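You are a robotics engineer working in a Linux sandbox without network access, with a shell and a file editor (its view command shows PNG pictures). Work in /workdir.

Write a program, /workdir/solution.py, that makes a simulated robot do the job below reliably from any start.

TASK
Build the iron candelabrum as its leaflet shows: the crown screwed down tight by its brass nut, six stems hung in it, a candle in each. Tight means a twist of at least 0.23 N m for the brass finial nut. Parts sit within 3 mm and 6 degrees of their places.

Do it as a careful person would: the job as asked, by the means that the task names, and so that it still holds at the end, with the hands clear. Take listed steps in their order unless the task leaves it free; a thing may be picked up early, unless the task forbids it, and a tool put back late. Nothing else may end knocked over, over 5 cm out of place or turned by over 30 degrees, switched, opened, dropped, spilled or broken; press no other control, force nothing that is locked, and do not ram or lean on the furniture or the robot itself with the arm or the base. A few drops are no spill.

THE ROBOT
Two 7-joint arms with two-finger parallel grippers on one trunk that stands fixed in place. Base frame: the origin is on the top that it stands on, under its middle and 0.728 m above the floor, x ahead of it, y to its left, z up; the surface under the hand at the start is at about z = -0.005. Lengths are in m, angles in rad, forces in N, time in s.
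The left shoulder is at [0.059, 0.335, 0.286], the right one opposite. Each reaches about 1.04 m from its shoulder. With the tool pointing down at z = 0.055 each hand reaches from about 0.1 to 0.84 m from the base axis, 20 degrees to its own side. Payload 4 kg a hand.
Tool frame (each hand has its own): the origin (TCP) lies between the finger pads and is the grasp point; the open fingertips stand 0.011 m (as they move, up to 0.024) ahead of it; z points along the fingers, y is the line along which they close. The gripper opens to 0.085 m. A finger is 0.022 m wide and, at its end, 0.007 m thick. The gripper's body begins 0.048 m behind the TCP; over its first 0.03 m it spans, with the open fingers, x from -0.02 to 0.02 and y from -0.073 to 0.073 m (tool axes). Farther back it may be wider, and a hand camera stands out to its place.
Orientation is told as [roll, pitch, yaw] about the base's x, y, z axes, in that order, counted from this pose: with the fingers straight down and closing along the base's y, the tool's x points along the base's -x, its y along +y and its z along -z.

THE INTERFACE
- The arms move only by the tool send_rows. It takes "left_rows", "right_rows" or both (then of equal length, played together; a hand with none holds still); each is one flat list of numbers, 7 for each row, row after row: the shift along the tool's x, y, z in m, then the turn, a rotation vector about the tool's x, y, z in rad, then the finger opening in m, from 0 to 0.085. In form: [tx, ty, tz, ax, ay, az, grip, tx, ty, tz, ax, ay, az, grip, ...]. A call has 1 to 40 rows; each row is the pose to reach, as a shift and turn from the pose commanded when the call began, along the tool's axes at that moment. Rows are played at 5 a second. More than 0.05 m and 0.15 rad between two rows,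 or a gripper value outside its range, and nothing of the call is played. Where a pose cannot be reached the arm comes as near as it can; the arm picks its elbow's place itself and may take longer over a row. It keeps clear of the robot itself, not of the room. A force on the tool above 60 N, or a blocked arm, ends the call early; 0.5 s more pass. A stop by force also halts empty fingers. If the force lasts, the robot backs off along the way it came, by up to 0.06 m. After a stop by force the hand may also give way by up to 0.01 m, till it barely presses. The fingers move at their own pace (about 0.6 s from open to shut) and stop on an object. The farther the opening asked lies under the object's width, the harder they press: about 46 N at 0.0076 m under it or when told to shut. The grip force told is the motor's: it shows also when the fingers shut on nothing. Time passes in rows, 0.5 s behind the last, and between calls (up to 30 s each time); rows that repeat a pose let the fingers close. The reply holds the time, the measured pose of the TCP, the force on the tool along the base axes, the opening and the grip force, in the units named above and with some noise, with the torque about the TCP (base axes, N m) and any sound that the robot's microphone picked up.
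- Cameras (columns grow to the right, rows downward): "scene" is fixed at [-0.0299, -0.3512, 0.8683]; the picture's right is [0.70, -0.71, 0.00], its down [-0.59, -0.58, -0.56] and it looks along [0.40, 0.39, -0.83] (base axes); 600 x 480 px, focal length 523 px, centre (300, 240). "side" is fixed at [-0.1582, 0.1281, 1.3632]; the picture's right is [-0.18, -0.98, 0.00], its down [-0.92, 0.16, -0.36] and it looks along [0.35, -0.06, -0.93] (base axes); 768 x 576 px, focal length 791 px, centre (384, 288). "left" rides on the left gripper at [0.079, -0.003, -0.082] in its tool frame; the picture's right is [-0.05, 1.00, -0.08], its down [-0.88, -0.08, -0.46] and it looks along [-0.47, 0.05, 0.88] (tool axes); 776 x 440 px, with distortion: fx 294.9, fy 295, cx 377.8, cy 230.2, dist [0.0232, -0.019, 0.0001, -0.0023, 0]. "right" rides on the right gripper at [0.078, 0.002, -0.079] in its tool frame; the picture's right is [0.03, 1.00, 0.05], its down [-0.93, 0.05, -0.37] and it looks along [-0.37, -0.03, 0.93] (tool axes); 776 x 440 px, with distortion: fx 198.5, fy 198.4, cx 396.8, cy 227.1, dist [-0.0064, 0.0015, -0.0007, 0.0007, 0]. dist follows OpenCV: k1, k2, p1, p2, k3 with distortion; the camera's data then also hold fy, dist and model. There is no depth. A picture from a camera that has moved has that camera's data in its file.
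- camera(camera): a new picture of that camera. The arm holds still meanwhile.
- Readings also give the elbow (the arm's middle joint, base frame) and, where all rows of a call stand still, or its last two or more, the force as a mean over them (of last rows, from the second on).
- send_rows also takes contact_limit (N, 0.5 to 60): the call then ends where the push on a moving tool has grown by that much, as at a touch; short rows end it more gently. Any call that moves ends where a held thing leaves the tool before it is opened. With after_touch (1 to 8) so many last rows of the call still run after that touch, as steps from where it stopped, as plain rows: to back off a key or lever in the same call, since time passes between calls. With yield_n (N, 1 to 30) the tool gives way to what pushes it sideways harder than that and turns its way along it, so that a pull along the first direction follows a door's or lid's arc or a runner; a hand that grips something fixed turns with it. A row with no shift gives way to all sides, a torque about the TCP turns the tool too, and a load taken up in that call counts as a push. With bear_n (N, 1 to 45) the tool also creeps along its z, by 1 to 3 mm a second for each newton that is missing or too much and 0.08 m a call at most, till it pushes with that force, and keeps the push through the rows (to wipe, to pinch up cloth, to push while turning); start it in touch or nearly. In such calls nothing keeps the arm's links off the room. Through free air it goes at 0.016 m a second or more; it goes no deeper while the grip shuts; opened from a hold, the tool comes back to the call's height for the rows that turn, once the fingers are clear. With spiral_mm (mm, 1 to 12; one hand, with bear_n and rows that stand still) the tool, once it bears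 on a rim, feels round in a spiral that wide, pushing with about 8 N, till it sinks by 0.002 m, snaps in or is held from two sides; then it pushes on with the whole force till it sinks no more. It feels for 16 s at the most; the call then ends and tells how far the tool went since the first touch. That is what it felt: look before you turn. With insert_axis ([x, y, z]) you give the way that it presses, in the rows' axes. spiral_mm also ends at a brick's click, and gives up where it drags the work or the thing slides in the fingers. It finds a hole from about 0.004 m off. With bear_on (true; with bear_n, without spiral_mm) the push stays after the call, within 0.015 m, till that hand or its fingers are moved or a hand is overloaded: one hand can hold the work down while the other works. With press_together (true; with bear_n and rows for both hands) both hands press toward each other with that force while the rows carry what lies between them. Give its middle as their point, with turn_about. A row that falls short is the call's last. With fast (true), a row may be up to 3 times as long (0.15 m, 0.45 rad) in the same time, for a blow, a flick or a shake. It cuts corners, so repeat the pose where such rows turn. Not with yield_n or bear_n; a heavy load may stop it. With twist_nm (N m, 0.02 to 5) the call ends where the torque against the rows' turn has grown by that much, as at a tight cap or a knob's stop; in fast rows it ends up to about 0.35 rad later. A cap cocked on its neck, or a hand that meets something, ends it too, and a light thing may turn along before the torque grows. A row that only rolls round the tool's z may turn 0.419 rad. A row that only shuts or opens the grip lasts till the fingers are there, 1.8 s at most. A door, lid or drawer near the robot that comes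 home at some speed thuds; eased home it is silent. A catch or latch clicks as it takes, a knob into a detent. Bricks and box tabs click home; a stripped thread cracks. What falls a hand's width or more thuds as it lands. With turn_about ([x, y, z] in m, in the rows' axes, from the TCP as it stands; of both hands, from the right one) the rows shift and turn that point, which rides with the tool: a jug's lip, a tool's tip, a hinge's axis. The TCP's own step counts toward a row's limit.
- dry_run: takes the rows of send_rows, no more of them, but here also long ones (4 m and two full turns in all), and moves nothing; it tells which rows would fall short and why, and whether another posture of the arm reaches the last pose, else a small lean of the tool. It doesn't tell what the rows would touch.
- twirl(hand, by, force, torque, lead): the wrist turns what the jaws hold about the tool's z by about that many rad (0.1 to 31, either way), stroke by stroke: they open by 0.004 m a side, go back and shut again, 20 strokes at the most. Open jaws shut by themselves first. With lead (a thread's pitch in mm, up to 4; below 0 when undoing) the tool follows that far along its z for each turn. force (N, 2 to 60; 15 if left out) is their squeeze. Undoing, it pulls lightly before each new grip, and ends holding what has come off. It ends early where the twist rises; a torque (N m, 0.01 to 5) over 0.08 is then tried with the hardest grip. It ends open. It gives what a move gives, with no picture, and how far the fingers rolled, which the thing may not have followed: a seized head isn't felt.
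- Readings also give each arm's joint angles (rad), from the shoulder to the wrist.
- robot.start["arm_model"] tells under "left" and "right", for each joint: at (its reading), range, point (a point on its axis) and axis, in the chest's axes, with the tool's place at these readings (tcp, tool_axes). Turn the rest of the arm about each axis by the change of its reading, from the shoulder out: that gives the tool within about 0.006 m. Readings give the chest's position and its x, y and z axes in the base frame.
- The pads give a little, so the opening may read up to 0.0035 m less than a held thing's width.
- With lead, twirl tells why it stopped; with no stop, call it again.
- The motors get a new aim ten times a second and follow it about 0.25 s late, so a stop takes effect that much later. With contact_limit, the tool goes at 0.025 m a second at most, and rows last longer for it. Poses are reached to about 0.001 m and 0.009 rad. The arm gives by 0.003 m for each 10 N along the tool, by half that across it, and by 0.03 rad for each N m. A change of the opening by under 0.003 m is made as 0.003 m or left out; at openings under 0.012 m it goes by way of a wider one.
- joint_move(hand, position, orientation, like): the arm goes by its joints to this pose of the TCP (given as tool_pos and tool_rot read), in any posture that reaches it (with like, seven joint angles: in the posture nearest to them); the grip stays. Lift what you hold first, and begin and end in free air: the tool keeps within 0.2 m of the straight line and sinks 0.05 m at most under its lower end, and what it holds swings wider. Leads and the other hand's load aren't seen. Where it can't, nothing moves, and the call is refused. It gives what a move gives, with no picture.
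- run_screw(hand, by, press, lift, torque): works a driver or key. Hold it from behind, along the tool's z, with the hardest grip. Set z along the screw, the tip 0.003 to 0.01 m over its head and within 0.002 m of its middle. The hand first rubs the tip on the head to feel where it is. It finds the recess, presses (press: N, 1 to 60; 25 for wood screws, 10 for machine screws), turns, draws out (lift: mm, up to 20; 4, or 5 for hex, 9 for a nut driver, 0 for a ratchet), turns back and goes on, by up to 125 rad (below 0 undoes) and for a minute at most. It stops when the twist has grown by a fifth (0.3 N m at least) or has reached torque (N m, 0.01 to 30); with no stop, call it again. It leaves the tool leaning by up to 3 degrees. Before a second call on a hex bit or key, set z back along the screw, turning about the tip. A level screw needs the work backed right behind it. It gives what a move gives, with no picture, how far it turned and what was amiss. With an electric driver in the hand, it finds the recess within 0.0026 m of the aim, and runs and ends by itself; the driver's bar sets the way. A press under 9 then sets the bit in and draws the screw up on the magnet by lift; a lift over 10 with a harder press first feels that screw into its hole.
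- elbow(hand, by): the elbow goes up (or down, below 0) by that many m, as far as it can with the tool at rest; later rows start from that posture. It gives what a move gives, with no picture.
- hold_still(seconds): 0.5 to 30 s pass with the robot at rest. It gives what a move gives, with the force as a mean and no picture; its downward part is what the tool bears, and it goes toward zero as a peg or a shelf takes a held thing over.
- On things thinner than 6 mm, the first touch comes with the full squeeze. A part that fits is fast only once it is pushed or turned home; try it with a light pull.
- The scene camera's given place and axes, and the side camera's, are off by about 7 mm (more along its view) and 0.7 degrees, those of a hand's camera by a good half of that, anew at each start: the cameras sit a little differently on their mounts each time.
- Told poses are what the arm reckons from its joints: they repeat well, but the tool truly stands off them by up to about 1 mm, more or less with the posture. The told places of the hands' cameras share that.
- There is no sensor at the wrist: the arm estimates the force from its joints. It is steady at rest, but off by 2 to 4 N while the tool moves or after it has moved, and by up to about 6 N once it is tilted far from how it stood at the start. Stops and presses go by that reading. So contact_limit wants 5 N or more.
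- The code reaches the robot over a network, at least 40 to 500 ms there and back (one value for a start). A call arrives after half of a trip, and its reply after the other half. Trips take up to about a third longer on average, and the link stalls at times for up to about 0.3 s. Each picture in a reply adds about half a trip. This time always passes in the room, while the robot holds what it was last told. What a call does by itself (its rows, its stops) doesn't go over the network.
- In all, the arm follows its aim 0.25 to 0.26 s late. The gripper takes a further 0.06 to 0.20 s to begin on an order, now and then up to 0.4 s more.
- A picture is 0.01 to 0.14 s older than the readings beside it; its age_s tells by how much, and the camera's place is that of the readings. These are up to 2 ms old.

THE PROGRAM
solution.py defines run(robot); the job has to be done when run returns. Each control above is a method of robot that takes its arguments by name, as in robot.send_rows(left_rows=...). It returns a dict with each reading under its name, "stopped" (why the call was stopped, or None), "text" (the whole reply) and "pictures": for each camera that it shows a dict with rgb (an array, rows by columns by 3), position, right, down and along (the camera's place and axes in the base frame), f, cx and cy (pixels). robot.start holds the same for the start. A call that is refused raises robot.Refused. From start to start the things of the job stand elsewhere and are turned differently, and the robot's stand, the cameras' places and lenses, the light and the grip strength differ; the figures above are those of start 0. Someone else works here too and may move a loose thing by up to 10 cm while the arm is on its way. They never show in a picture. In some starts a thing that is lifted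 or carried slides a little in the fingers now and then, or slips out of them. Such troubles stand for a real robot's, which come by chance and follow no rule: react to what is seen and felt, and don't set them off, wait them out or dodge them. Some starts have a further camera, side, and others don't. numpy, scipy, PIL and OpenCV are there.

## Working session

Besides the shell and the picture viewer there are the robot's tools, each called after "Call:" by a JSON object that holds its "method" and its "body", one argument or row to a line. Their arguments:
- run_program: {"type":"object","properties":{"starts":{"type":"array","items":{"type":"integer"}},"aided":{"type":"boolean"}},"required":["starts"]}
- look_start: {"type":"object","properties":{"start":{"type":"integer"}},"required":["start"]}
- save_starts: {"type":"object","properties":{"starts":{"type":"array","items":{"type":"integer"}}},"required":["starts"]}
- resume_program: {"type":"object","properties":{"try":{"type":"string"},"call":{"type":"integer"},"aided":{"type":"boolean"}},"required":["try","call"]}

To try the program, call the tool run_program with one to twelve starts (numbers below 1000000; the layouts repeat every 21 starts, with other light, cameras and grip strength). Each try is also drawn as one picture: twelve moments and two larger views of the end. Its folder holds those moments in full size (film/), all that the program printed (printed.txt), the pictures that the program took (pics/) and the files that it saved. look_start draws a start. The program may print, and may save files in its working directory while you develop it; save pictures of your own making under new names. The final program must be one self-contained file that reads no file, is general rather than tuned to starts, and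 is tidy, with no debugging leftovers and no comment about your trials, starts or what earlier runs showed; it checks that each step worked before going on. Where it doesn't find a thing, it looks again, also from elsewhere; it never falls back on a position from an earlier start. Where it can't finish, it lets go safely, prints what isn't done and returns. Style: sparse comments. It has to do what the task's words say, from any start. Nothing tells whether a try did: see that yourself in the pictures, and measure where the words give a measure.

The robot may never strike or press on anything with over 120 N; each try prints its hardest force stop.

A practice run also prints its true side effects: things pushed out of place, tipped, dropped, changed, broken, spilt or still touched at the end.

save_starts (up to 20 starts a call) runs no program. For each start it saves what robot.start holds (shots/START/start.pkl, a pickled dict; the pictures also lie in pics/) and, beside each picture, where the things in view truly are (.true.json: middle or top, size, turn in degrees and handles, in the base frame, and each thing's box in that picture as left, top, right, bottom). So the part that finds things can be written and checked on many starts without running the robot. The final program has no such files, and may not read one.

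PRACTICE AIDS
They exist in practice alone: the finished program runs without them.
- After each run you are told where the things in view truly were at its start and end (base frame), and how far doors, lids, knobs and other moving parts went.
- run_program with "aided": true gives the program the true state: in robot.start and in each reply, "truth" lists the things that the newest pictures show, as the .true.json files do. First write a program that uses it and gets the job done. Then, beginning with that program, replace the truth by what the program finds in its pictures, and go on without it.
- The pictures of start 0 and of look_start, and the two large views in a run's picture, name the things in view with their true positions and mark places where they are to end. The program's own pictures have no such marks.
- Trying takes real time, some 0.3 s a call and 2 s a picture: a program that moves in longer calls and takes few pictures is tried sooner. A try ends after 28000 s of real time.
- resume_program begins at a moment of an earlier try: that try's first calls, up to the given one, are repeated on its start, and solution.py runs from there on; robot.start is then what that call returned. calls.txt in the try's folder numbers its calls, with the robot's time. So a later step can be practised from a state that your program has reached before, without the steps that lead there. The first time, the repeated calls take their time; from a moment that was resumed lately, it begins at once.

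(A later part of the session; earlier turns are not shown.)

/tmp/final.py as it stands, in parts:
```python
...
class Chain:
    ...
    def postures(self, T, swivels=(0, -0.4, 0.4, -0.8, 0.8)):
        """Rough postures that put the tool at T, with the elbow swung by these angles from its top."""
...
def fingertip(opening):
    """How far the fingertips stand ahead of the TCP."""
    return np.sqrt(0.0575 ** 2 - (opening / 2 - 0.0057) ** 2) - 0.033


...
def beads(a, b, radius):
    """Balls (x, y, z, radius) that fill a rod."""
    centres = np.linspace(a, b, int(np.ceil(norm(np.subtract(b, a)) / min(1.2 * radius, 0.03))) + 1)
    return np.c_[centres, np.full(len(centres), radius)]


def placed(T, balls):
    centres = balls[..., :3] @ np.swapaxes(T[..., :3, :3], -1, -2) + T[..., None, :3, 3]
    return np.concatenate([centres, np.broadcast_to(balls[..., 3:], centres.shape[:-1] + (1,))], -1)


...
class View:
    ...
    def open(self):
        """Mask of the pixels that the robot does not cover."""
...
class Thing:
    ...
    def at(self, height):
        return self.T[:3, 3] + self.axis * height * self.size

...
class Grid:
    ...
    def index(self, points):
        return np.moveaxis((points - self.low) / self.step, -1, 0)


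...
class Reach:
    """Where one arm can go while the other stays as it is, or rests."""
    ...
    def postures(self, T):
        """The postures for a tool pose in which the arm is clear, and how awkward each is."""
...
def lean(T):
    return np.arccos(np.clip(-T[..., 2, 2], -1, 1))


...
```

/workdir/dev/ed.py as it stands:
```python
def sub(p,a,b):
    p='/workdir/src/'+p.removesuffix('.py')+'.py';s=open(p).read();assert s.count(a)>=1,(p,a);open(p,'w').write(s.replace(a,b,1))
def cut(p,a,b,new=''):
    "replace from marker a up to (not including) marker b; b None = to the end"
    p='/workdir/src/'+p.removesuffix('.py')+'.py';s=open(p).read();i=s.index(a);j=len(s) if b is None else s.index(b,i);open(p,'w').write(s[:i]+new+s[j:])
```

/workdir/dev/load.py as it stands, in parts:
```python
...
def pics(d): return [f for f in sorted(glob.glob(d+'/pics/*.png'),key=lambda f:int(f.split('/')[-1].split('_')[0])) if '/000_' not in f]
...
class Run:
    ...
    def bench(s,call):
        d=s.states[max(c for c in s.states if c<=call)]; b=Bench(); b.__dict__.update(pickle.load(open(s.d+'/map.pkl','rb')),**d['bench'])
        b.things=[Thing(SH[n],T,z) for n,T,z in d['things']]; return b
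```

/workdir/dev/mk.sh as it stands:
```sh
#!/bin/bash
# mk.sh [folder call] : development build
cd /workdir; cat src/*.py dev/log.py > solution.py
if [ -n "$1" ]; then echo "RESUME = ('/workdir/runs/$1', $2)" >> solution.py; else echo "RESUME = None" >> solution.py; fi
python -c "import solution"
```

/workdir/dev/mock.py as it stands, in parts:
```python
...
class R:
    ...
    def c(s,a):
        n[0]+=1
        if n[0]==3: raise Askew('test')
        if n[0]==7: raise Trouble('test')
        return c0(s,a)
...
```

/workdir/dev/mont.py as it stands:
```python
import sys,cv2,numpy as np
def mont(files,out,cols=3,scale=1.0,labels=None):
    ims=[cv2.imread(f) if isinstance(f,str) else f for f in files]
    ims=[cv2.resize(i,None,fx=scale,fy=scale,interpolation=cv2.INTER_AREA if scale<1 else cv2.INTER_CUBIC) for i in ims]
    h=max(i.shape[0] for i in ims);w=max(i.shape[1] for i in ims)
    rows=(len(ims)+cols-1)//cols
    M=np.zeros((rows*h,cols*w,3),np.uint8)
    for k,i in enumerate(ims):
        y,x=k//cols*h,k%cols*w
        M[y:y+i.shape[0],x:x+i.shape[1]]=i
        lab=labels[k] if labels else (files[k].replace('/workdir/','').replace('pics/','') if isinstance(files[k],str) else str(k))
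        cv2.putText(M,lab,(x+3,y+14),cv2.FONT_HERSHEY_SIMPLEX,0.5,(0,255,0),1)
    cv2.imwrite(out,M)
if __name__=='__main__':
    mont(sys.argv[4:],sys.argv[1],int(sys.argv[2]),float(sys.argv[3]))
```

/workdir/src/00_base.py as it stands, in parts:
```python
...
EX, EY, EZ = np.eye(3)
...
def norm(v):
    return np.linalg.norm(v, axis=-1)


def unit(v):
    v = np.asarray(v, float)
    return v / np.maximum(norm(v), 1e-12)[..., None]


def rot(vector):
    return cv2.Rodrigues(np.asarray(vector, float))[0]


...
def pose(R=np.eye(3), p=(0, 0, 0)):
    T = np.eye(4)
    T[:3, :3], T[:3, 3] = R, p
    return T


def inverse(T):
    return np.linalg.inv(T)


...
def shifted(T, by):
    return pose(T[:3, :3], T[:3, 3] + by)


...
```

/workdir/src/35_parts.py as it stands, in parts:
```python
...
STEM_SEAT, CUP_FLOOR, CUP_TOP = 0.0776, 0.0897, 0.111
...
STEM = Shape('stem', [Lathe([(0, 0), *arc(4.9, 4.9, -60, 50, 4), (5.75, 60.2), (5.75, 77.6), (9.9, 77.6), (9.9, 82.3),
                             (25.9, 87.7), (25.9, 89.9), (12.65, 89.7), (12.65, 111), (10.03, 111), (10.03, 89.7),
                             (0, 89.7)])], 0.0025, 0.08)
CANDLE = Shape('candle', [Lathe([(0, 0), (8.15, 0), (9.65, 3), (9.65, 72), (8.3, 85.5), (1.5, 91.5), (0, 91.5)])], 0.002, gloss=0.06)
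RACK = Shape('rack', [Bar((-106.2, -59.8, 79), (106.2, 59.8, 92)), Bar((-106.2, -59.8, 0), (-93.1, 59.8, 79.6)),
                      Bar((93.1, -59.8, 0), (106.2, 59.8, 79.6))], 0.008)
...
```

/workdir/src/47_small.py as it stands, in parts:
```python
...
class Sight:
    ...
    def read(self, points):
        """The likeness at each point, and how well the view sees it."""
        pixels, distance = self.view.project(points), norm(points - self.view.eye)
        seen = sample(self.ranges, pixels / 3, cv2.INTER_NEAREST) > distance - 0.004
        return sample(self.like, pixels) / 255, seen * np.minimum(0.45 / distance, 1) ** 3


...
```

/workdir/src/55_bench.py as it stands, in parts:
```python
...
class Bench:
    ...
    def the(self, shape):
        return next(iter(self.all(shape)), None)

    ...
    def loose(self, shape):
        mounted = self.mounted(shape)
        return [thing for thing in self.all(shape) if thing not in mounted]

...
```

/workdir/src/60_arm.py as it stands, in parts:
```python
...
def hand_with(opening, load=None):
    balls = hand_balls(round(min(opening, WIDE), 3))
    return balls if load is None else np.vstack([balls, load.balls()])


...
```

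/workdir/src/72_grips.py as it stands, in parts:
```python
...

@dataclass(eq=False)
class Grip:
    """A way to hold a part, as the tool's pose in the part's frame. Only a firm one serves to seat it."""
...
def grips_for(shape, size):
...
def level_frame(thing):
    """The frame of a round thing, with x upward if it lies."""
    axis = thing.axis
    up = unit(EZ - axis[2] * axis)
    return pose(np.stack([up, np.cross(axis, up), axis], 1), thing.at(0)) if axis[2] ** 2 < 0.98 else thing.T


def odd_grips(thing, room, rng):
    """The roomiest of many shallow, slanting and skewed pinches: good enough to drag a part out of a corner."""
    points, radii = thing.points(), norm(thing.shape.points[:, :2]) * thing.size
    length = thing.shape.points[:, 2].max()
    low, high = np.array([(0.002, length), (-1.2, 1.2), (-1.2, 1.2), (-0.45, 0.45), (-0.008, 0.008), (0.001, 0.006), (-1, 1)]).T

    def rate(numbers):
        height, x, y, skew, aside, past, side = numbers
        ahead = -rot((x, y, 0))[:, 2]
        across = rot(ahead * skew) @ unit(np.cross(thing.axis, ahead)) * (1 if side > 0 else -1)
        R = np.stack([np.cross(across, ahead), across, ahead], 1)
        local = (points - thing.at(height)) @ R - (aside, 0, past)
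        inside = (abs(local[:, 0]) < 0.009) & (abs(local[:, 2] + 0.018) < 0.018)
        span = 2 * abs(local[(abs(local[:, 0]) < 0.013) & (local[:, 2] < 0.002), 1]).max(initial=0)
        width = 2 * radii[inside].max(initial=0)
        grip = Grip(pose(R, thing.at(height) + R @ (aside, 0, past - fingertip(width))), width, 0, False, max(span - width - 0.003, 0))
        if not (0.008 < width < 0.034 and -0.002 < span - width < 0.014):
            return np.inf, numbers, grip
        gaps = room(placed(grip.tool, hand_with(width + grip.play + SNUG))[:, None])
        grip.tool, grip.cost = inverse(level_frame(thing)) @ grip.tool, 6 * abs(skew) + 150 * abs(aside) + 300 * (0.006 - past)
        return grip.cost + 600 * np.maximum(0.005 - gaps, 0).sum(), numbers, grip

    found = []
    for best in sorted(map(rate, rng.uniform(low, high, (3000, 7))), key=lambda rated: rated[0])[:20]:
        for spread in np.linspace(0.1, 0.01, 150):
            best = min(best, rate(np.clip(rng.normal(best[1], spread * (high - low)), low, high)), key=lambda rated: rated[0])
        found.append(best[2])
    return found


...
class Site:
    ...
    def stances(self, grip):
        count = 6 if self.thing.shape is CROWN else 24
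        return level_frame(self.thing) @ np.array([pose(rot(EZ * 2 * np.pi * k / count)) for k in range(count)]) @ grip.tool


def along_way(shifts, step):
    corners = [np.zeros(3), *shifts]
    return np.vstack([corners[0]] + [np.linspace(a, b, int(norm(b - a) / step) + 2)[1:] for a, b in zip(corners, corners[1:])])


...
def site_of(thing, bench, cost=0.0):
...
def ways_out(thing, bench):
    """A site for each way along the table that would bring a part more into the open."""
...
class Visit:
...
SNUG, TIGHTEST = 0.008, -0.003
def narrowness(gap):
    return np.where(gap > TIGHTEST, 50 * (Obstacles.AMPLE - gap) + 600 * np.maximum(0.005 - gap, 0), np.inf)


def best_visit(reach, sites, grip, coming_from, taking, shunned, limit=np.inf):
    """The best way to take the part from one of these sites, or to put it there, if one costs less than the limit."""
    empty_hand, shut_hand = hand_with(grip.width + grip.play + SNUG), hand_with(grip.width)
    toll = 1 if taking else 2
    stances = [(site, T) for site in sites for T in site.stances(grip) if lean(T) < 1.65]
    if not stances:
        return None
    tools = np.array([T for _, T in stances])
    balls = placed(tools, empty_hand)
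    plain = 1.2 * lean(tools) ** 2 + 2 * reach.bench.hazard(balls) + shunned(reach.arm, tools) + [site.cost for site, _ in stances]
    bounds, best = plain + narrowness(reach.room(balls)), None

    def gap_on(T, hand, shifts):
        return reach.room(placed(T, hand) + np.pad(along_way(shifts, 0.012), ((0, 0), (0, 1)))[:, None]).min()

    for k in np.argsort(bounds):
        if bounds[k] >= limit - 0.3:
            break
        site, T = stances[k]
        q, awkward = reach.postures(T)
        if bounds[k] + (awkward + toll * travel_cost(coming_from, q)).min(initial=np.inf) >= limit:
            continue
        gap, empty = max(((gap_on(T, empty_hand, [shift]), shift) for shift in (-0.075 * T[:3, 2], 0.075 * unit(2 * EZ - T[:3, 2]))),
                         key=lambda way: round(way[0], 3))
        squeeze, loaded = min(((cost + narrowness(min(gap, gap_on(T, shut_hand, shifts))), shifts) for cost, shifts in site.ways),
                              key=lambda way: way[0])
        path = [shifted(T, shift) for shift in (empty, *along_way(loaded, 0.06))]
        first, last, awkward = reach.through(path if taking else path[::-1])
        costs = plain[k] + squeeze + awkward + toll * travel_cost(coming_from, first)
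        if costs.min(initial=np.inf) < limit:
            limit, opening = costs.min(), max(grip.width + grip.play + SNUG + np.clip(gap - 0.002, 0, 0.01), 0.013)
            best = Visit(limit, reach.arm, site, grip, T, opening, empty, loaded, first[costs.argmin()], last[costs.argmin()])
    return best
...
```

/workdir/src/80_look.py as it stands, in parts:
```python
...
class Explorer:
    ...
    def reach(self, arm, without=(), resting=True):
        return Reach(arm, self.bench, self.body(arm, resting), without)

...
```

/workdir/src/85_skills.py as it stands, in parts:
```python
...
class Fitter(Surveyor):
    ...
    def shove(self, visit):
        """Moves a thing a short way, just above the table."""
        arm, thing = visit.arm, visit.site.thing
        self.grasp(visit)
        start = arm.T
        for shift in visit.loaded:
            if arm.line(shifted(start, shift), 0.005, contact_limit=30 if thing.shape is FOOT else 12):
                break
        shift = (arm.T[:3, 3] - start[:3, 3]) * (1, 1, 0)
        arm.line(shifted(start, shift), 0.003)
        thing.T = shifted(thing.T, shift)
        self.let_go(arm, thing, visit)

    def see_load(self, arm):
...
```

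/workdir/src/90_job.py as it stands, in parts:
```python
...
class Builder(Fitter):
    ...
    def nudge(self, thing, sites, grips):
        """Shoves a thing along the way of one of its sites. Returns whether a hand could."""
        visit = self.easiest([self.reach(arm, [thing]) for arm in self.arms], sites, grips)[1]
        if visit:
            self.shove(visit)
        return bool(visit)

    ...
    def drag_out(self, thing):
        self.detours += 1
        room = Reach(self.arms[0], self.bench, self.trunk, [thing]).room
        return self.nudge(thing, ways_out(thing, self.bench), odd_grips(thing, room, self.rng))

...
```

```bash
cd /workdir && cat > dev/pre1.py <<'E'
np.set_printoptions(precision=3,suppress=True,linewidth=200)
t=B.bench.loose(STEM)[0]; rack=B.bench.the(RACK)
print('wall',B.bench.wall,'table',B.bench.table)
sites=ways_out(t,B.bench); print([(np.round(s.ways[0][1][0][:2],3).tolist(),round(s.cost,1)) for s in sites])
room=Reach(B.arms[0],B.bench,B.trunk,[t]).room
for g in odd_grips(t,room,B.rng):
    T=level_frame(t)@g.tool; h=hand_with(g.width+g.play+SNUG)
    print('tcp',T[:3,3],'z',T[:3,2],'x',T[:3,0],'w %.0f play %.0f gap %.1f'%(1e3*g.width,1e3*g.play,1e3*room(placed(T,h))),[len(B.reach(a,[t]).postures(T)[0]) for a in B.arms],[len(a.chain.postures(T)) for a in B.arms])
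sys.exit()
E
PRE="exec(open('/workdir/dev/pre1.py').read())" python dev/mock.py 031_start1004 470; sed -n 75,125p src/60_arm.py
```

```text
wall (array([ 0.998, -0.07 ,  0.   ]), np.float64(0.7250000000000003)) table -0.0022612707411138813
[([0.12, 0.001], np.float64(4.2)), ([-0.07, 0.039], np.float64(4.9)), ([0.103, 0.061], np.float64(6.3)), ([-0.061, 0.103], np.float64(7.0)), ([-0.043, 0.025], np.float64(9.4)), ([-0.041, 0.069], np.float64(9.9)), ([0.08, 0.001], np.float64(11.2)), ([-0.104, 0.059], np.float64(17.5)), ([-0.08, -0.001], np.float64(18.6)), ([-0.05, -0.0], np.float64(23.0)), ([-0.069, -0.041], np.float64(32.1)), ([-0.043, -0.025], np.float64(34.5)), ([-0.103, -0.061], np.float64(36.6)), ([0.059, 0.104], np.float64(37.1))]
tcp [ 0.396 -0.168  0.044] z [ 0.576  0.01  -0.817] x [-0.061  0.998 -0.03 ] w 23 play 1 gap -11.6 [12, 0] [18, 0]
tcp [ 0.397 -0.169  0.044] z [ 0.552 -0.081 -0.83 ] x [-0.027 -0.996  0.079] w 23 play 1 gap -12.0 [12, 0] [16, 16]
tcp [ 0.397 -0.167  0.043] z [ 0.562 -0.051 -0.825] x [0.148 0.988 0.039] w 23 play 0 gap -11.8 [12, 0] [18, 0]
tcp [ 0.396 -0.162  0.045] z [ 0.569 -0.037 -0.822] x [0.101 0.995 0.025] w 23 play 0 gap -11.4 [12, 0] [16, 0]
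tcp [ 0.398 -0.163  0.042] z [ 0.569 -0.02  -0.822] x [-0.132 -0.989 -0.068] w 23 play 0 gap -11.2 [12, 0] [18, 0]
tcp [ 0.397 -0.167  0.043] z [ 0.579  0.023 -0.815] x [-0.06   0.998 -0.014] w 23 play 1 gap -11.4 [12, 0] [18, 0]
tcp [ 0.398 -0.164  0.042] z [ 0.58   0.004 -0.815] x [0.099 0.992 0.076] w 23 play 0 gap -11.8 [12, 0] [16, 0]
tcp [ 0.389 -0.214  0.027] z [ 0.793 -0.223 -0.568] x [0.309 0.949 0.059] w 11 play 0 gap -10.0 [12, 0] [18, 0]
tcp [ 0.392 -0.208  0.027] z [ 0.758 -0.343 -0.555] x [-0.419 -0.908 -0.011] w 11 play 0 gap -10.4 [14, 0] [18, 18]
tcp [ 0.389 -0.22   0.028] z [ 0.791 -0.258 -0.555] x [-0.165 -0.963  0.212] w 10 play 0 gap -12.1 [12, 0] [18, 0]
tcp [ 0.391 -0.21   0.027] z [ 0.785 -0.243 -0.569] x [-0.281 -0.959  0.022] w 11 play 0 gap -9.6 [12, 0] [18, 0]
tcp [ 0.39  -0.213  0.028] z [ 0.833 -0.068 -0.55 ] x [-0.114 -0.992 -0.05 ] w 11 play 0 gap -10.0 [12, 0] [18, 0]
tcp [ 0.39  -0.209  0.027] z [ 0.752 -0.336 -0.567] x [-0.47  -0.877 -0.103] w 11 play 0 gap -10.9 [14, 0] [18, 18]
tcp [ 0.397 -0.164  0.043] z [ 0.543  0.173 -0.822] x [-0.143  0.983  0.112] w 23 play 0 gap -11.4 [14, 0] [16, 0]
tcp [ 0.397 -0.163  0.044] z [ 0.57   0.01  -0.822] x [-0.111 -0.99  -0.089] w 23 play 0 gap -11.5 [12, 0] [18, 0]
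tcp [ 0.39  -0.212  0.028] z [ 0.824 -0.126 -0.553] x [ 0.15   0.989 -0.002] w 11 play 0 gap -10.0 [12, 0] [18, 0]
tcp [ 0.391 -0.209  0.027] z [ 0.779 -0.265 -0.568] x [-0.328 -0.945 -0.009] w 11 play 0 gap -9.6 [12, 0] [18, 0]
tcp [ 0.395 -0.211  0.027] z [ 0.735 -0.135 -0.664] x [-0.185 -0.983 -0.004] w 11 play 1 gap -10.7 [14, 0] [18, 0]
tcp [ 0.397 -0.163  0.044] z [ 0.565  0.108 -0.818] x [-0.012  0.992  0.122] w 23 play 0 gap -11.6 [12, 0] [16, 0]
tcp [ 0.389 -0.21   0.027] z [ 0.739 -0.351 -0.575] x [-0.476 -0.876 -0.076] w 11 play 0 gap -10.4 [14, 0] [18, 18]
    def fingers(self, opening, rest=1):
        self.grip = float(np.clip(opening, 0, WIDE))
        return self.line(self.T, rest=rest)

    def jump(self, q):
        T = self.chain.forward(q)[0]
        try:
            stopped = self.read(self.robot.joint_move(hand=self.name, position=T[:3, 3].tolist(), orientation=as_angles(T),
                                                      like=q.tolist()))
        except self.robot.Refused as refusal:
            if abs(q - self.q).max() < 0.3:
                raise NoWay(f'the {self.name} arm cannot get there: {refusal}')
            self.jump((self.q + q) / 2)
            return self.jump(q)
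        if stopped:
            raise Trouble(f'the {self.name} arm did not get there: {stopped}')


def hand_with(opening, load=None):
    balls = hand_balls(round(min(opening, WIDE), 3))
    return balls if load is None else np.vstack([balls, load.balls()])


class Obstacles:
    """Clouds of equal balls, planes given as (normal into the plane, distance), and the table, which fingertips may skim."""
    AMPLE = 0.03

    def __init__(self, clouds, planes, table):
        self.trees = [(spatial.cKDTree(points, balanced_tree=False), radius) for points, radius in clouds if len(points)]
        self.planes, self.table = planes, table

    def room(self, balls):
        """The least gap that each set of balls leaves; the thicker a ball, the wider a berth it is given."""
        centres, radii = balls[..., :3], 1.25 * balls[..., 3]
        gap = np.min([np.ones(radii.shape)] + [distance - centres @ normal for normal, distance in self.planes], axis=0)
        for some in (radii < 0.02, radii >= 0.02):
            for tree, radius in self.trees if some.any() else ():
                nearest = tree.query(centres[some], distance_upper_bound=radii[some].max() + radius + self.AMPLE)[0]
                gap[some] = np.minimum(gap[some], nearest - radius)
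        above = centres[..., 2] - self.table - radii
        return np.minimum(np.minimum(gap - radii, np.where(radii < 0.006, 15 * above - 0.005, above)).min(axis=-1), self.AMPLE)


def self_gap(hand, links):
    """The gap between a hand and its own upper arm."""
    hand, upper = hand[..., ::3, None, :], links[..., None, :7, :]
    return (norm(hand[..., :3] - upper[..., :3]) - hand[..., 3] - upper[..., 3]).min(axis=(-1, -2)) - 0.02


def along_route(route, step):
    return np.vstack([np.linspace(a, b, int(norm((b - a) * JOINT_REACH) / step) + 2) for a, b in zip(route, route[1:])])
```

```bash
cd /workdir && cat > dev/pre1.py <<'E'
np.set_printoptions(precision=3,suppress=True,linewidth=200)
t=B.bench.loose(STEM)[0]; rack=B.bench.the(RACK)
print([c.at(0) for c in B.bench.loose(CANDLE)])
room=Reach(B.arms[0],B.bench,B.trunk,[t]).room
site=site_of(t,B.bench); print(site.ways)
for g in grips_for(STEM,t.size)[-2:]:
  for T in site.stances(g):
    if lean(T)>1.65: continue
    h=hand_with(g.width+g.play+SNUG); G=room(placed(T,h)[:,None])
    print('tcp',T[:3,3],'z',T[:3,2],'x',T[:3,0],'gap %.1f'%(1e3*G.min()),h[G.argmin()],[len(B.reach(a,[t]).postures(T)[0]) for a in B.arms],[len(a.chain.postures(T)) for a in B.arms])
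sys.exit()
E
PRE="exec(open('/workdir/dev/pre1.py').read())" python dev/mock.py 031_start1004 470
```

```text
[array([ 0.266, -0.295,  0.003])]
[(np.float64(1.5), [array([-0.087,  0.049,  0.003]), array([-0.087,  0.049,  0.113])]), (np.float64(3.2492256362402565), [array([0.1  , 0.001, 0.003]), array([0.1  , 0.001, 0.113])]), (np.float64(15.294116017650765), [array([-0.051,  0.086,  0.003]), array([-0.051,  0.086,  0.113])])]
tcp [ 0.409 -0.199  0.058] z [-0.002  0.239 -0.971] x [-1.    -0.007  0.   ] gap -12.0 [-0.01  -0.034 -0.034  0.011] [17, 18] [18, 18]
tcp [ 0.419 -0.199  0.056] z [-0.26   0.229 -0.938] x [-0.965 -0.069  0.251] gap -12.1 [-0.01  -0.028 -0.026  0.011] [0, 16] [0, 18]
tcp [ 0.428 -0.198  0.053] z [-0.501  0.203 -0.841] x [-0.865 -0.126  0.486] gap -12.7 [ 0.01  -0.04  -0.042  0.011] [0, 14] [0, 16]
tcp [ 0.436 -0.197  0.047] z [-0.708  0.164 -0.687] x [-0.706 -0.174  0.687] gap -15.2 [ 0.     0.    -0.31   0.047] [0, 0] [0, 14]
tcp [ 0.442 -0.195  0.039] z [-0.867  0.113 -0.486] x [-0.498 -0.21   0.841] gap -69.1 [ 0.     0.    -0.31   0.047] [0, 0] [0, 10]
tcp [ 0.446 -0.192  0.03 ] z [-0.966  0.055 -0.251] x [-0.257 -0.232  0.938] gap -102.3 [ 0.     0.    -0.31   0.047] [0, 0] [0, 0]
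tcp [ 0.447 -0.19   0.02 ] z [-1.    -0.007 -0.   ] x [ 0.002 -0.239  0.971] gap -112.5 [ 0.     0.    -0.31   0.047] [0, 0] [0, 0]
tcp [ 0.371 -0.191  0.02 ] z [1.    0.007 0.   ] x [-0.002  0.239 -0.971] gap -89.3 [ 0.083  0.    -0.096  0.025] [0, 0] [14, 14]
tcp [ 0.372 -0.193  0.03 ] z [ 0.965  0.069 -0.251] x [-0.26   0.229 -0.938] gap -52.7 [ 0.083  0.    -0.096  0.025] [6, 0] [18, 0]
tcp [ 0.376 -0.195  0.039] z [ 0.865  0.126 -0.486] x [-0.501  0.203 -0.841] gap -28.6 [ 0.083  0.    -0.096  0.025] [0, 0] [18, 0]
tcp [ 0.382 -0.197  0.047] z [ 0.706  0.174 -0.687] x [-0.708  0.164 -0.687] gap -11.3 [-0.01   0.017 -0.02   0.011] [8, 0] [16, 0]
tcp [ 0.39  -0.198  0.053] z [ 0.498  0.21  -0.841] x [-0.867  0.113 -0.486] gap -11.9 [-0.01  -0.04  -0.042  0.011] [16, 0] [18, 0]
tcp [ 0.399 -0.199  0.056] z [ 0.257  0.232 -0.938] x [-0.966  0.055 -0.251] gap -12.8 [ 0.01  -0.028 -0.026  0.011] [16, 18] [16, 18]
tcp [ 0.409 -0.199  0.058] z [-0.002  0.239 -0.971] x [1.    0.007 0.   ] gap -12.0 [ 0.01   0.034 -0.034  0.011] [17, 18] [18, 18]
tcp [ 0.419 -0.199  0.056] z [-0.26   0.229 -0.938] x [ 0.965  0.069 -0.251] gap -12.1 [ 0.01   0.028 -0.026  0.011] [0, 16] [0, 18]
tcp [ 0.428 -0.198  0.053] z [-0.501  0.203 -0.841] x [ 0.865  0.126 -0.486] gap -12.7 [-0.01   0.04  -0.042  0.011] [0, 14] [0, 16]
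tcp [ 0.436 -0.197  0.047] z [-0.708  0.164 -0.687] x [ 0.706  0.174 -0.687] gap -15.2 [ 0.     0.    -0.31   0.047] [0, 0] [0, 14]
tcp [ 0.442 -0.195  0.039] z [-0.867  0.113 -0.486] x [ 0.498  0.21  -0.841] gap -69.1 [ 0.     0.    -0.31   0.047] [0, 0] [0, 10]
tcp [ 0.446 -0.192  0.03 ] z [-0.966  0.055 -0.251] x [ 0.257  0.232 -0.938] gap -102.3 [ 0.     0.    -0.31   0.047] [0, 0] [0, 0]
tcp [ 0.447 -0.19   0.02 ] z [-1.    -0.007 -0.   ] x [-0.002  0.239 -0.971] gap -112.5 [ 0.     0.    -0.31   0.047] [0, 0] [0, 0]
tcp [ 0.371 -0.191  0.02 ] z [1.    0.007 0.   ] x [ 0.002 -0.239  0.971] gap -55.3 [ 0.     0.    -0.12   0.047] [0, 0] [14, 14]
tcp [ 0.372 -0.193  0.03 ] z [ 0.965  0.069 -0.251] x [ 0.26  -0.229  0.938] gap -16.6 [ 0.     0.    -0.12   0.047] [6, 0] [18, 0]
tcp [ 0.376 -0.195  0.039] z [ 0.865  0.126 -0.486] x [ 0.501 -0.203  0.841] gap -7.3 [ 0.     0.    -0.31   0.047] [0, 0] [18, 0]
tcp [ 0.382 -0.197  0.047] z [ 0.706  0.174 -0.687] x [ 0.708 -0.164  0.687] gap -11.3 [ 0.01  -0.017 -0.02   0.011] [8, 0] [16, 0]
tcp [ 0.39  -0.198  0.053] z [ 0.498  0.21  -0.841] x [ 0.867 -0.113  0.486] gap -11.9 [ 0.01   0.04  -0.042  0.011] [16, 0] [18, 0]
tcp [ 0.399 -0.199  0.056] z [ 0.257  0.232 -0.938] x [ 0.966 -0.055  0.251] gap -12.8 [-0.01   0.028 -0.026  0.011] [16, 18] [16, 18]
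```

```bash
cd /workdir && cat dev/ed.py && python - <<'E'
exec(open('dev/ed.py').read())
s=open('src/72_grips.py').read()
a=s[s.index('def odd_grips'):s.index('@dataclass(eq=False)\nclass Site')]
b='''def odd_grips(thing, room, rng, by_rim):
    """The roomiest of many shallow, slanting and skewed pinches: good enough to drag a part out of a corner."""
    points, radii = thing.points(), norm(thing.shape.points[:, :2]) * thing.size
    heights = (PAN * thing.size,) * 2 if by_rim else (0.002, thing.shape.points[:, 2].max())
    depths = (-0.0205 * thing.size, -0.0145 * thing.size) if by_rim else (0.001, 0.006)
    low, high = np.array([heights, (-1.3, 1.3), (-1.3, 1.3), (-0.45, 0.45), (-0.012, 0.012), depths, (-1, 1)]).T
    wrist = beads((0, 0, -0.32), (0, 0, -0.4), 0.05)

    def rate(numbers):
        height, x, y, skew, aside, past, side = numbers
        ahead = -rot((x, y, 0))[:, 2]
        across = rot(ahead * (skew + by_rim * np.pi / 2)) @ unit(np.cross(thing.axis, ahead)) * (1 if side > 0 else -1)
        R = np.stack([np.cross(across, ahead), across, ahead], 1)
        local = (points - thing.at(height)) @ R - (0, aside, past) if by_rim else (points - thing.at(height)) @ R - (aside, 0, past)
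        return
'''
print(a[:200])
E
```

```text
def sub(p,a,b):
    p='/workdir/src/'+p.removesuffix('.py')+'.py';s=open(p).read();assert s.count(a)>=1,(p,a);open(p,'w').write(s.replace(a,b,1))
def cut(p,a,b,new=''):
    "replace from marker a up to (not including) marker b; b None = to the end"
    p='/workdir/src/'+p.removesuffix('.py')+'.py';s=open(p).read();i=s.index(a);j=len(s) if b is None else s.index(b,i);open(p,'w').write(s[:i]+new+s[j:])
def odd_grips(thing, room, rng):
    """The roomiest of many shallow, slanting and skewed pinches: good enough to drag a part out of a corner."""
    points, radii = thing.points(), norm(thing.shape.p
```

```bash
cd /workdir && python - <<'E'
exec(open('dev/ed.py').read())
cut('72_grips','def odd_grips','@dataclass(eq=False)\nclass Site','''def odd_grips(thing, room, rng, by_rim):
    """The roomiest of many shallow, slanting and skewed pinches, across a part or on its pan's rim: good enough to drag it."""
    points, radii = thing.points(), norm(thing.shape.points[:, :2]) * thing.size
    heights = (CUP_FLOOR * thing.size,) * 2 if by_rim else (0.002, thing.shape.points[:, 2].max())
    depths = (-0.02 * thing.size, -0.011 * thing.size) if by_rim else (0.001, 0.006)
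    low, high = np.array([heights, (-1.25, 1.25), (-1.25, 1.25), (-0.5, 0.5), (-0.008, 0.008), depths, (-1, 1)]).T
    wrist = beads((0, 0, -0.32), (0, 0, -0.39), 0.047)

    def rate(numbers):
        height, x, y, skew, aside, past, side = numbers
        ahead = -rot((x, y, 0))[:, 2]
        across = rot(ahead * (skew + by_rim * np.pi / 2)) @ unit(np.cross(thing.axis, ahead)) * (1 if side > 0 else -1)
        R = np.stack([np.cross(across, ahead), across, ahead], 1)
        local = (points - thing.at(height)) @ R - (aside, 0, past)
        inside = (abs(local[:, 0]) < 0.009) & (abs(local[:, 2] + 0.018) < 0.018)
        swept = local[(abs(local[:, 0]) < 0.013) & (local[:, 2] < 0.002), 1]
        bite, width = -local[inside, 2].min(initial=0), 0.004 if by_rim else 2 * radii[inside].max(initial=0)
        if not (bite > 0.005 and width < 0.034 and -0.002 < np.ptp(swept) - width < 0.014):
            return np.inf, numbers, None
        tool = pose(R, thing.at(height) + R @ (aside, (swept.min() + swept.max()) / 2, past - fingertip(width)))
        swivel = np.arccos(abs(across @ thing.axis)) if by_rim else abs(skew)
        cost = 6 * swivel + 150 * abs(aside) + 300 * max(0.011 - bite if by_rim else 0.006 - past, 0)
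        grip = Grip(inverse(level_frame(thing)) @ tool, width, cost, False, max(np.ptp(swept) - width - 0.003, 0))
        gaps = room(placed(tool, np.vstack([hand_with(width + grip.play + SNUG), wrist]))[:, None])
        return cost + 600 * np.maximum(0.005 - gaps, 0).sum(), numbers, grip

    found = []
    for best in sorted(map(rate, rng.uniform(low, high, (2500, 7))), key=lambda rated: rated[0])[:16]:
        for spread in np.linspace(0.1, 0.01, 150):
            best = min(best, rate(np.clip(rng.normal(best[1], spread * (high - low)), low, high)), key=lambda rated: rated[0])
        found.append(best[2])
    return list(filter(None, found))


''')
sub('90_job',"        return self.nudge(thing, ways_out(thing, self.bench), odd_grips(thing, room, self.rng))",
"        grips = [grip for by_rim in {False, thing.shape is STEM} for grip in odd_grips(thing, room, self.rng, by_rim)]\n        return self.nudge(thing, ways_out(thing, self.bench), grips)")
E
dev/mk.sh; cat > dev/pre1.py <<'E'
np.set_printoptions(precision=3,suppress=True,linewidth=200)
t=B.bench.loose(STEM)[0]; rack=B.bench.the(RACK)
room=Reach(B.arms[0],B.bench,B.trunk,[t]).room
for g in odd_grips(t,room,B.rng,True)[:8]:
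    T=level_frame(t)@g.tool; h=hand_with(g.width+g.play+SNUG)
    print('tcp',T[:3,3],'z',T[:3,2],'x',T[:3,0],'cost %.1f play %.0f gap %.1f'%(g.cost,1e3*g.play,1e3*room(placed(T,h))),[len(B.reach(a,[t]).postures(T)[0]) for a in B.arms],[len(a.chain.postures(T)) for a in B.arms])
E
time PRE="exec(open('/workdir/dev/pre1.py').read())" python dev/mock.py 031_start1004 470
```

```text
tcp [ 0.372 -0.193  0.037] z [ 0.921  0.063 -0.384] x [ 0.389 -0.146  0.91 ] cost 1.7 play 0 gap 6.5 [8, 0] [18, 0]
tcp [ 0.37  -0.191  0.032] z [ 0.903  0.039 -0.429] x [ 0.42  -0.297  0.858] cost 2.5 play 0 gap 6.8 [10, 0] [18, 0]
tcp [ 0.373 -0.194  0.038] z [ 0.93   0.066 -0.362] x [ 0.368 -0.206  0.907] cost 1.7 play 0 gap 5.0 [6, 0] [18, 0]
tcp [ 0.369 -0.191  0.033] z [ 0.905  0.051 -0.423] x [ 0.422 -0.245  0.873] cost 2.6 play 0 gap 6.8 [10, 0] [18, 0]
tcp [ 0.372 -0.193  0.041] z [ 0.937  0.038 -0.346] x [ 0.348 -0.166  0.923] cost 2.8 play 0 gap 5.1 [10, 0] [18, 0]
tcp [ 0.373 -0.191  0.039] z [ 0.93  -0.02  -0.367] x [ 0.365 -0.074  0.928] cost 2.7 play 0 gap 6.2 [10, 0] [18, 0]
tcp [ 0.372 -0.192  0.034] z [ 0.915  0.07  -0.397] x [-0.382  0.465 -0.799] cost 2.7 play 3 gap -27.7 [6, 0] [18, 0]
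tcp [ 0.372 -0.192  0.039] z [ 0.931  0.008 -0.365] x [ 0.364 -0.106  0.926] cost 2.5 play 0 gap 5.9 [10, 0] [18, 0]
STEP at call 470 t0 cpu3 [1, 1, 5, 5]
 GRASP stem [409.6 -268.2 1.2] t76.2 left cost 13.0 lean 67 w4/17 way [-69.6 39.5 3.0]
 ROUTE left legs 2 len 2.3 hazard 0.0/1.5/1.5 gap 30/4/10 cpu 1.0
STEP at call 470 t27 cpu23 [1, 1, 5, 5]
 GRASP stem [340.0 -228.7 1.2] t76.2 left cost 3.2 lean 32 w23/37 way [0.0 0.0 110.0]
 ROUTE left legs 2 len 1.7 hazard 4.6/4.6/0.0 gap -14/-14/30 cpu 2.0
 INSERT stem [378.0 175.3 52.1] t0.0 left cost 9.1 lean 60 w23/41 way [0.0 0.0 75.7]
   inserted, off [-0.0 0.0 -0.0]
STEP at call 470 t69 cpu27 [1, 1, 6, 5]
 GRASP candle [266.3 -295.2 3.1] t0.3 left cost 0.8 lean 0 w18/36 way [-0.1 -0.1 23.7]
 INSERT candle [378.0 175.3 135.0] t0.0 left cost 1.4 lean 0 w18/36 way [0.0 -0.0 23.7]
   inserted, off [-0.0 0.0 0.0]
STEP at call 470 t112 cpu29 [1, 1, 6, 6]
 REVIEW
STEP at call 470 t112 cpu29 [1, 1, 6, 6]
UNDONE [] t112 cpu29
real	0m29.223s
user	0m29.262s
sys	0m0.092s
```

```bash
cd /workdir && python - <<'E'
exec(open('dev/ed.py').read())
sub('72_grips','''def best_visit(''','''def gap_on(reach, T, hand, shifts):
    return reach.room(placed(T, hand) + np.pad(along_way(shifts, 0.012), ((0, 0), (0, 1)))[:, None]).min()


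def best_approach(reach, T, hand):
    """The roomiest straight way for an empty hand to come to a pose or to leave it: the gap and the shift."""
    shifts = [0.075 * unit(rise * EZ - T[:3, 2]) for rise in (0, 0.7, 2)]
    return max(((gap_on(reach, T, hand, [shift]), shift) for shift in shifts), key=lambda way: round(way[0], 3))


def best_visit(''')
cut('72_grips','''    def gap_on(T, hand, shifts):''','''    for k in np.argsort(bounds):''')
sub('72_grips','narrowness(reach.room(balls)), None\n\n','narrowness(reach.room(balls)), None\n')
cut('72_grips','''        gap, empty = max(((gap_on(T, empty_hand''','''        squeeze, loaded =''','''        gap, empty = best_approach(reach, T, empty_hand)
''')
sub('72_grips','gap_on(T, shut_hand, shifts)','gap_on(reach, T, shut_hand, shifts)')
sub('85_skills','''        thing.T = shifted(thing.T, shift)
        self.let_go''','''        thing.T = shifted(thing.T, shift)
        visit.empty = best_approach(self.reach(arm, [thing]), arm.T, hand_with(visit.opening))[1]
        self.let_go''')
E
dev/mk.sh; time python dev/mock.py 031_start1004 470 | head -8
```

```text
STEP at call 470 t0 cpu0 [1, 1, 5, 5]
 GRASP stem [409.6 -268.2 1.2] t76.2 left cost 13.4 lean 66 w4/17 way [-69.6 39.5 3.0]
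no free way for the left arm
STEP at call 470 t1 cpu18 [1, 1, 5, 5]
 GRASP stem [409.6 -268.2 1.2] t76.2 left cost 15.3 lean 63 w4/20 way [-69.6 39.5 3.0]
STEP at call 470 t33 cpu36 [1, 1, 5, 5]
 GRASP stem [340.0 -228.7 1.2] t76.2 left cost 3.4 lean 32 w23/37 way [0.0 0.0 110.0]
 INSERT stem [378.0 175.3 52.1] t0.0 left cost 10.0 lean 60 w23/41 way [0.0 0.0 75.7]
real	0m45.651s
user	0m45.762s
sys	0m0.080s
```

```bash
cd /workdir && sed -n 125,195p src/60_arm.py; dev/mk.sh 031_start1004 470
```

```text
    return np.vstack([np.linspace(a, b, int(norm((b - a) * JOINT_REACH) / step) + 2) for a, b in zip(route, route[1:])])


JOINT_REACH = np.array([0.7, 0.7, 0.5, 0.55, 0.35, 0.4, 0.15])
# Shoulder and elbow angles that keep the hand high and near its own base.
TUCKS = (-0.05, 1.25), (-0.35, 1.5)


def plan_route(arm, goal, obstacles, hazard, rng):
    """Postures through which the arm gets to the goal posture: the best way through a graph whose legs are tried as needed."""
    chain, hand = arm.chain, arm.hand()
    # A load may swing in the fingers.
    sway = arm.load.balls()[::4] if arm.load else np.zeros((1, 4))
    sway[:, 3] = 0.3 * norm(sway[:, :3])

    def gaps_and_tolls(postures):
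        tools, places, _ = chain.forward(postures)
        balls, links, swept = placed(tools, hand), arm_balls(places), placed(tools, sway)
        both = np.concatenate([balls, links], 1)
        gaps = np.minimum(obstacles.room(both), self_gap(balls, links))
        near, swinging = obstacles.AMPLE - gaps, obstacles.AMPLE - obstacles.room(swept)
        return gaps, 2000 * near ** 2 + 500 * swinging ** 2 + hazard(both) + 20 * hazard(swept) / max(len(sway), 20)

    def toll(leg):
        for step in (0.15, 0.025):
            gaps, tolls = gaps_and_tolls(along_route(leg, step))
            if gaps.min() < least:
                return np.inf
        return tolls.mean() * norm((leg[1] - leg[0]) * JOINT_REACH) / step

    def length(a, b):
        return abs(a - b).max(axis=-1) + 0.3 * abs(a - b) @ JOINT_REACH + 0.3

    ends = np.array([arm.q, goal])
    least = min(0.002, gaps_and_tolls(ends)[0].min() - 0.001)
    best, route = length(*ends) + toll(ends), ends
    if best < length(*ends) + 1:
        return route
    raised = [chain.solve(shifted(chain.forward(q)[0], EZ * by), q) for q in np.linspace(*ends, 3) for by in (0.06, 0.14, 0.24, 0.36)]
    raised += [np.array([q[0], shoulder, 0, elbow, *q[4:]]) for q in np.linspace(*ends, 5) for shoulder, elbow in TUCKS]
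    raised = np.array([*ends] + [q for q in raised if q is not None and chain.margin(q).min() > 0.03])
    a, b = raised[rng.integers(len(raised), size=(2, 500))]
    mixed = a + rng.uniform(size=a.shape) * (b - a) + rng.normal(size=a.shape) * rng.uniform(0.1, 0.7, (len(a), 1))
    gaps, tolls = gaps_and_tolls(mixed)
    order = np.argsort(8 * tolls + length(mixed, arm.q) + length(mixed, goal) + rng.uniform(0, 2, len(mixed)))
    nodes = np.vstack([raised, mixed[order][(gaps > 0.012)[order] & (chain.margin(mixed).min(axis=1) > 0.1)[order]][:45]])
    costs, tried = length(nodes[:, None], nodes), set()
    for _ in range(700):
        totals, before = csgraph.dijkstra(costs, indices=0, return_predecessors=True)
        if totals[1] >= best - 0.5 - 0.02 * len(tried):
            break
        way = [1]
        while way[0]:
            way.insert(0, before[way[0]])
        for i, j in set(zip(way, way[1:])) - tried:
            tried |= {(i, j), (j, i)}
            costs[i, j] = costs[j, i] = costs[i, j] + toll(nodes[[i, j]])
        if costs[way[:-1], way[1:]].sum() < best:
            best, route = costs[way[:-1], way[1:]].sum(), nodes[way]
    if best == np.inf:
        raise NoWay(f'no free way for the {arm.name} arm')
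    return route


def waypoints(route, step):
    return np.vstack([np.linspace(a, b, int(abs(b - a).max() / step) + 2)[1:] for a, b in zip(route, route[1:])])[:-1]
```

Call:
{"method": "resume_program", "body": {
  "try": "031_start1004",
  "call": 470,
  "aided": true
}}

```text
start 1004: the program ran to its end; ended at 1608 s after 87 calls; force stops 0; side effects: none; picture: runs/033_start1004/film.png
truly, at the start (base frame, m): candelabrum foot middle [0.384, 0.074, 0.065], turned -174.0 degrees; iron crown ring middle [0.411, 0.268, 0.01], turned -99.0 degrees; iron candle stem middle [0.399, -0.118, 0.063], turned -94.0 degrees; thin dinner candle middle [0.281, -0.072, 0.045], turned -94.0 degrees; iron candle stem middle [0.411, -0.219, 0.014], turned -3.0 degrees; thin dinner candle middle [0.278, -0.117, 0.045], turned -94.0 degrees; iron candle stem middle [0.391, -0.246, 0.063], turned -94.0 degrees; thin dinner candle middle [0.275, -0.162, 0.045], turned -94.0 degrees; iron candle stem middle [0.463, -0.122, 0.063], turned -94.0 degrees; thin dinner candle middle [0.272, -0.206, 0.045], turned -94.0 degrees; iron candle stem middle [0.459, -0.187, 0.063], turned -94.0 degrees; thin dinner candle middle [0.269, -0.251, 0.045], turned -94.0 degrees; iron candle stem middle [0.455, -0.251, 0.063], turned -94.0 degrees; thin dinner candle middle [0.266, -0.295, 0.045], turned -94.0 degrees; brass finial nut middle [0.199, 0.271, 0.012], turned -104.0 degrees; candelabrum leaflet middle [0.611, 0.144, 0.12], turned -93.0 degrees
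truly, at the end (base frame, m): candelabrum foot middle [0.386, 0.073, 0.065], turned 159.0 degrees; iron crown ring middle [0.386, 0.073, 0.122], turned -146.0 degrees; iron candle stem middle [0.478, 0.028, 0.103], turned -81.0 degrees; thin dinner candle middle [0.301, 0.017, 0.177], turned -86.0 degrees; iron candle stem middle [0.378, 0.176, 0.103], turned 166.0 degrees; thin dinner candle middle [0.392, -0.03, 0.177], turned -72.0 degrees; iron candle stem middle [0.301, 0.016, 0.103], turned -37.0 degrees; thin dinner candle middle [0.478, 0.028, 0.177], turned -72.0 degrees; iron candle stem middle [0.471, 0.13, 0.103], turned -41.0 degrees; thin dinner candle middle [0.472, 0.13, 0.177], turned -72.0 degrees; iron candle stem middle [0.294, 0.119, 0.103], turned -129.0 degrees; thin dinner candle middle [0.294, 0.119, 0.177], turned -117.0 degrees; iron candle stem middle [0.392, -0.03, 0.103], turned -75.0 degrees; thin dinner candle middle [0.378, 0.175, 0.177], turned 3.0 degrees; brass finial nut middle [0.386, 0.073, 0.141], turned 105.0 degrees; candelabrum leaflet middle [0.611, 0.144, 0.12], turned -93.0 degrees
```

```bash
cd /workdir && grep -v "joint\|^ *$" runs/033_start1004/printed.txt | cut -c1-150 | head -40; python - <<'E'
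exec(open('/workdir/dev/load.py').read())
f=pics('/workdir/runs/033_start1004'); print(len(f),[x.split('/')[-1] for x in f[:8]])
mont(f[2:6],'/workdir/v/a.png',2,0.8)
E
```

```text
STEP at call 472 t1377 cpu1 [1, 1, 5, 5]
 GRASP stem [409.6 -268.2 1.2] t76.2 left cost 13.4 lean 66 w4/17 way [-69.6 39.5 3.0]
    #473 send_ l t1396 [332.8 124.9 271.9] F [ 2. -1.  1.] w17.6
no free way for the left arm
STEP at call 473 t1396 cpu17 [1, 1, 5, 5]
 GRASP stem [409.6 -268.2 1.2] t76.2 left cost 15.3 lean 63 w4/20 way [-69.6 39.5 3.0]
    #474 send_ l t1413 [332.8 124.9 271.9] F [ 2. -1.  1.] w20.9
   see stem [410.5 -268.7 1.6] t76.5 moved [0.9 -0.5 0.4] m0.39 n1   TRUE [1.5 -0.2 0.4] t76
    #480 send_ l t1431 [341.4 -191.3 51.2] F [-3.  0. -4.] w20.9 contact_limit=8
   see stem [410.5 -268.8 2.1] t76.9 moved [-0.1 -0.1 0.5] m0.42 n2   TRUE [1.5 -0.2 0.3] t76
    #482 send_ l t1434 [370.3 -191.1 35.2] F [-2. -1. -3.] w20.9 contact_limit=8
    #483 send_ l t1435 [370.3 -191.1 35.4] F [-2. -1. -2.] w2.9
    #484 send_ l t1439 [300.8 -151.7 38.8] F [-2. -1. -3.] w2.9 contact_limit=12
    #485 send_ l t1441 [301.0 -151.7 35.7] F [-1. -0. -4.] w2.9
    #486 send_ l t1442 [301.0 -151.6 35.7] F [-1. -0. -3.] w20.0
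    #487 send_ l t1444 [233.3 -152.4 68.9] F [-1. -2. -3.] w20.0
   see stem [353.7 -225.8 2.8] t77.4 moved [12.8 3.6 0.7] m0.50 n1   TRUE [1.6 0.6 0.0] t76
STEP at call 488 t1444 cpu34 [1, 1, 5, 5]
 GRASP stem [353.7 -225.8 2.8] t77.4 left cost 2.9 lean 32 w23/35 way [0.0 0.0 110.0]
    #489 send_ l t1451 [233.5 -152.3 68.6] F [-1. -2. -3.] w34.8
 ROUTE left legs 2 len 2.6 hazard 4.0/4.0/0.0 gap -2/-2/30 cpu 1.6
   see stem [356.3 -224.3 1.9] t76.9 moved [2.5 1.5 -0.8] m0.54 n1   TRUE [0.7 -0.4 0.4] t76
    #495 send_ l t1467 [310.4 -118.6 67.6] F [-0. -2.  1.] w34.8 contact_limit=8
   see stem [356.6 -224.0 1.3] t76.6 moved [0.4 0.3 -0.6] m0.57 n2   TRUE [0.5 -0.6 0.9] t76
    #497 send_ l t1469 [327.0 -126.7 38.1] F [-1. -0. -1.] w34.8 contact_limit=8
    #498 send_ l t1471 [326.8 -126.7 38.4] F [-1. -0.  0.] w23.5
    #499 send_ l t1476 [326.5 -126.7 148.8] F [-1. -2. -1.] w23.5 contact_limit=15
 INSERT stem [378.0 175.3 52.1] t0.0 left cost 9.9 lean 60 w24/42 way [0.0 0.0 75.7]
   held stem [376.8 174.4 153.6] t0.6 slid [-0.4 -0.4 0.9] m 0.53 0.54 0.53  TRUE [0.8 1.2 0.1] t1
   see crown [385.0 72.7 109.5] t0.0 moved [-0.5 -0.3 -0.1] m0.57 n1 yaw-25.9  TRUE [1.0 0.3 0.1] t0
    #507 send_ l t1495 [383.4 188.8 242.2] F [ 3. -2.  4.] w23.5 contact_limit=7
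   held stem [378.7 175.6 134.9] t0.5 slid [0.2 0.1 -0.8] m 0.53 0.53 0.53  TRUE [0.6 0.7 -0.2] t0
   see crown [385.1 72.6 109.4] t0.0 moved [0.2 -0.1 -0.1] m0.56 n1 yaw-26.0  TRUE [0.9 0.4 0.2] t0
    #509 send_ l t1497 [383.5 188.7 237.1] F [ 2. -3.  5.] w23.5 contact_limit=7
    #510 send_ l t1502 [383.0 188.1 159.4] F [ 2. -2.  6.] w23.5 contact_limit=6 !stopped in row 23 (left hand): TOUCH
   inserted, off [-0.4 -0.9 0.3]
    #511 send_ l t1504 [383.0 188.1 159.4] F [ 2. -2.  6.] w41.6
    #512 send_ l t1506 [405.6 249.5 196.6] F [ 3. -3.  4.] w41.6
   see stem [377.5 174.8 51.9] t0.3 moved [-0.4 -0.2 -0.1] m0.46 n1   TRUE [1.3 0.1 -0.1] t0
STEP at call 513 t1506 cpu42 [1, 1, 6, 5]
22 ['523_left.png', '524_left.png', '525_right.png', '533_left.png', '535_left.png', '542_left.png', '548_left.png', '550_left.png']
```

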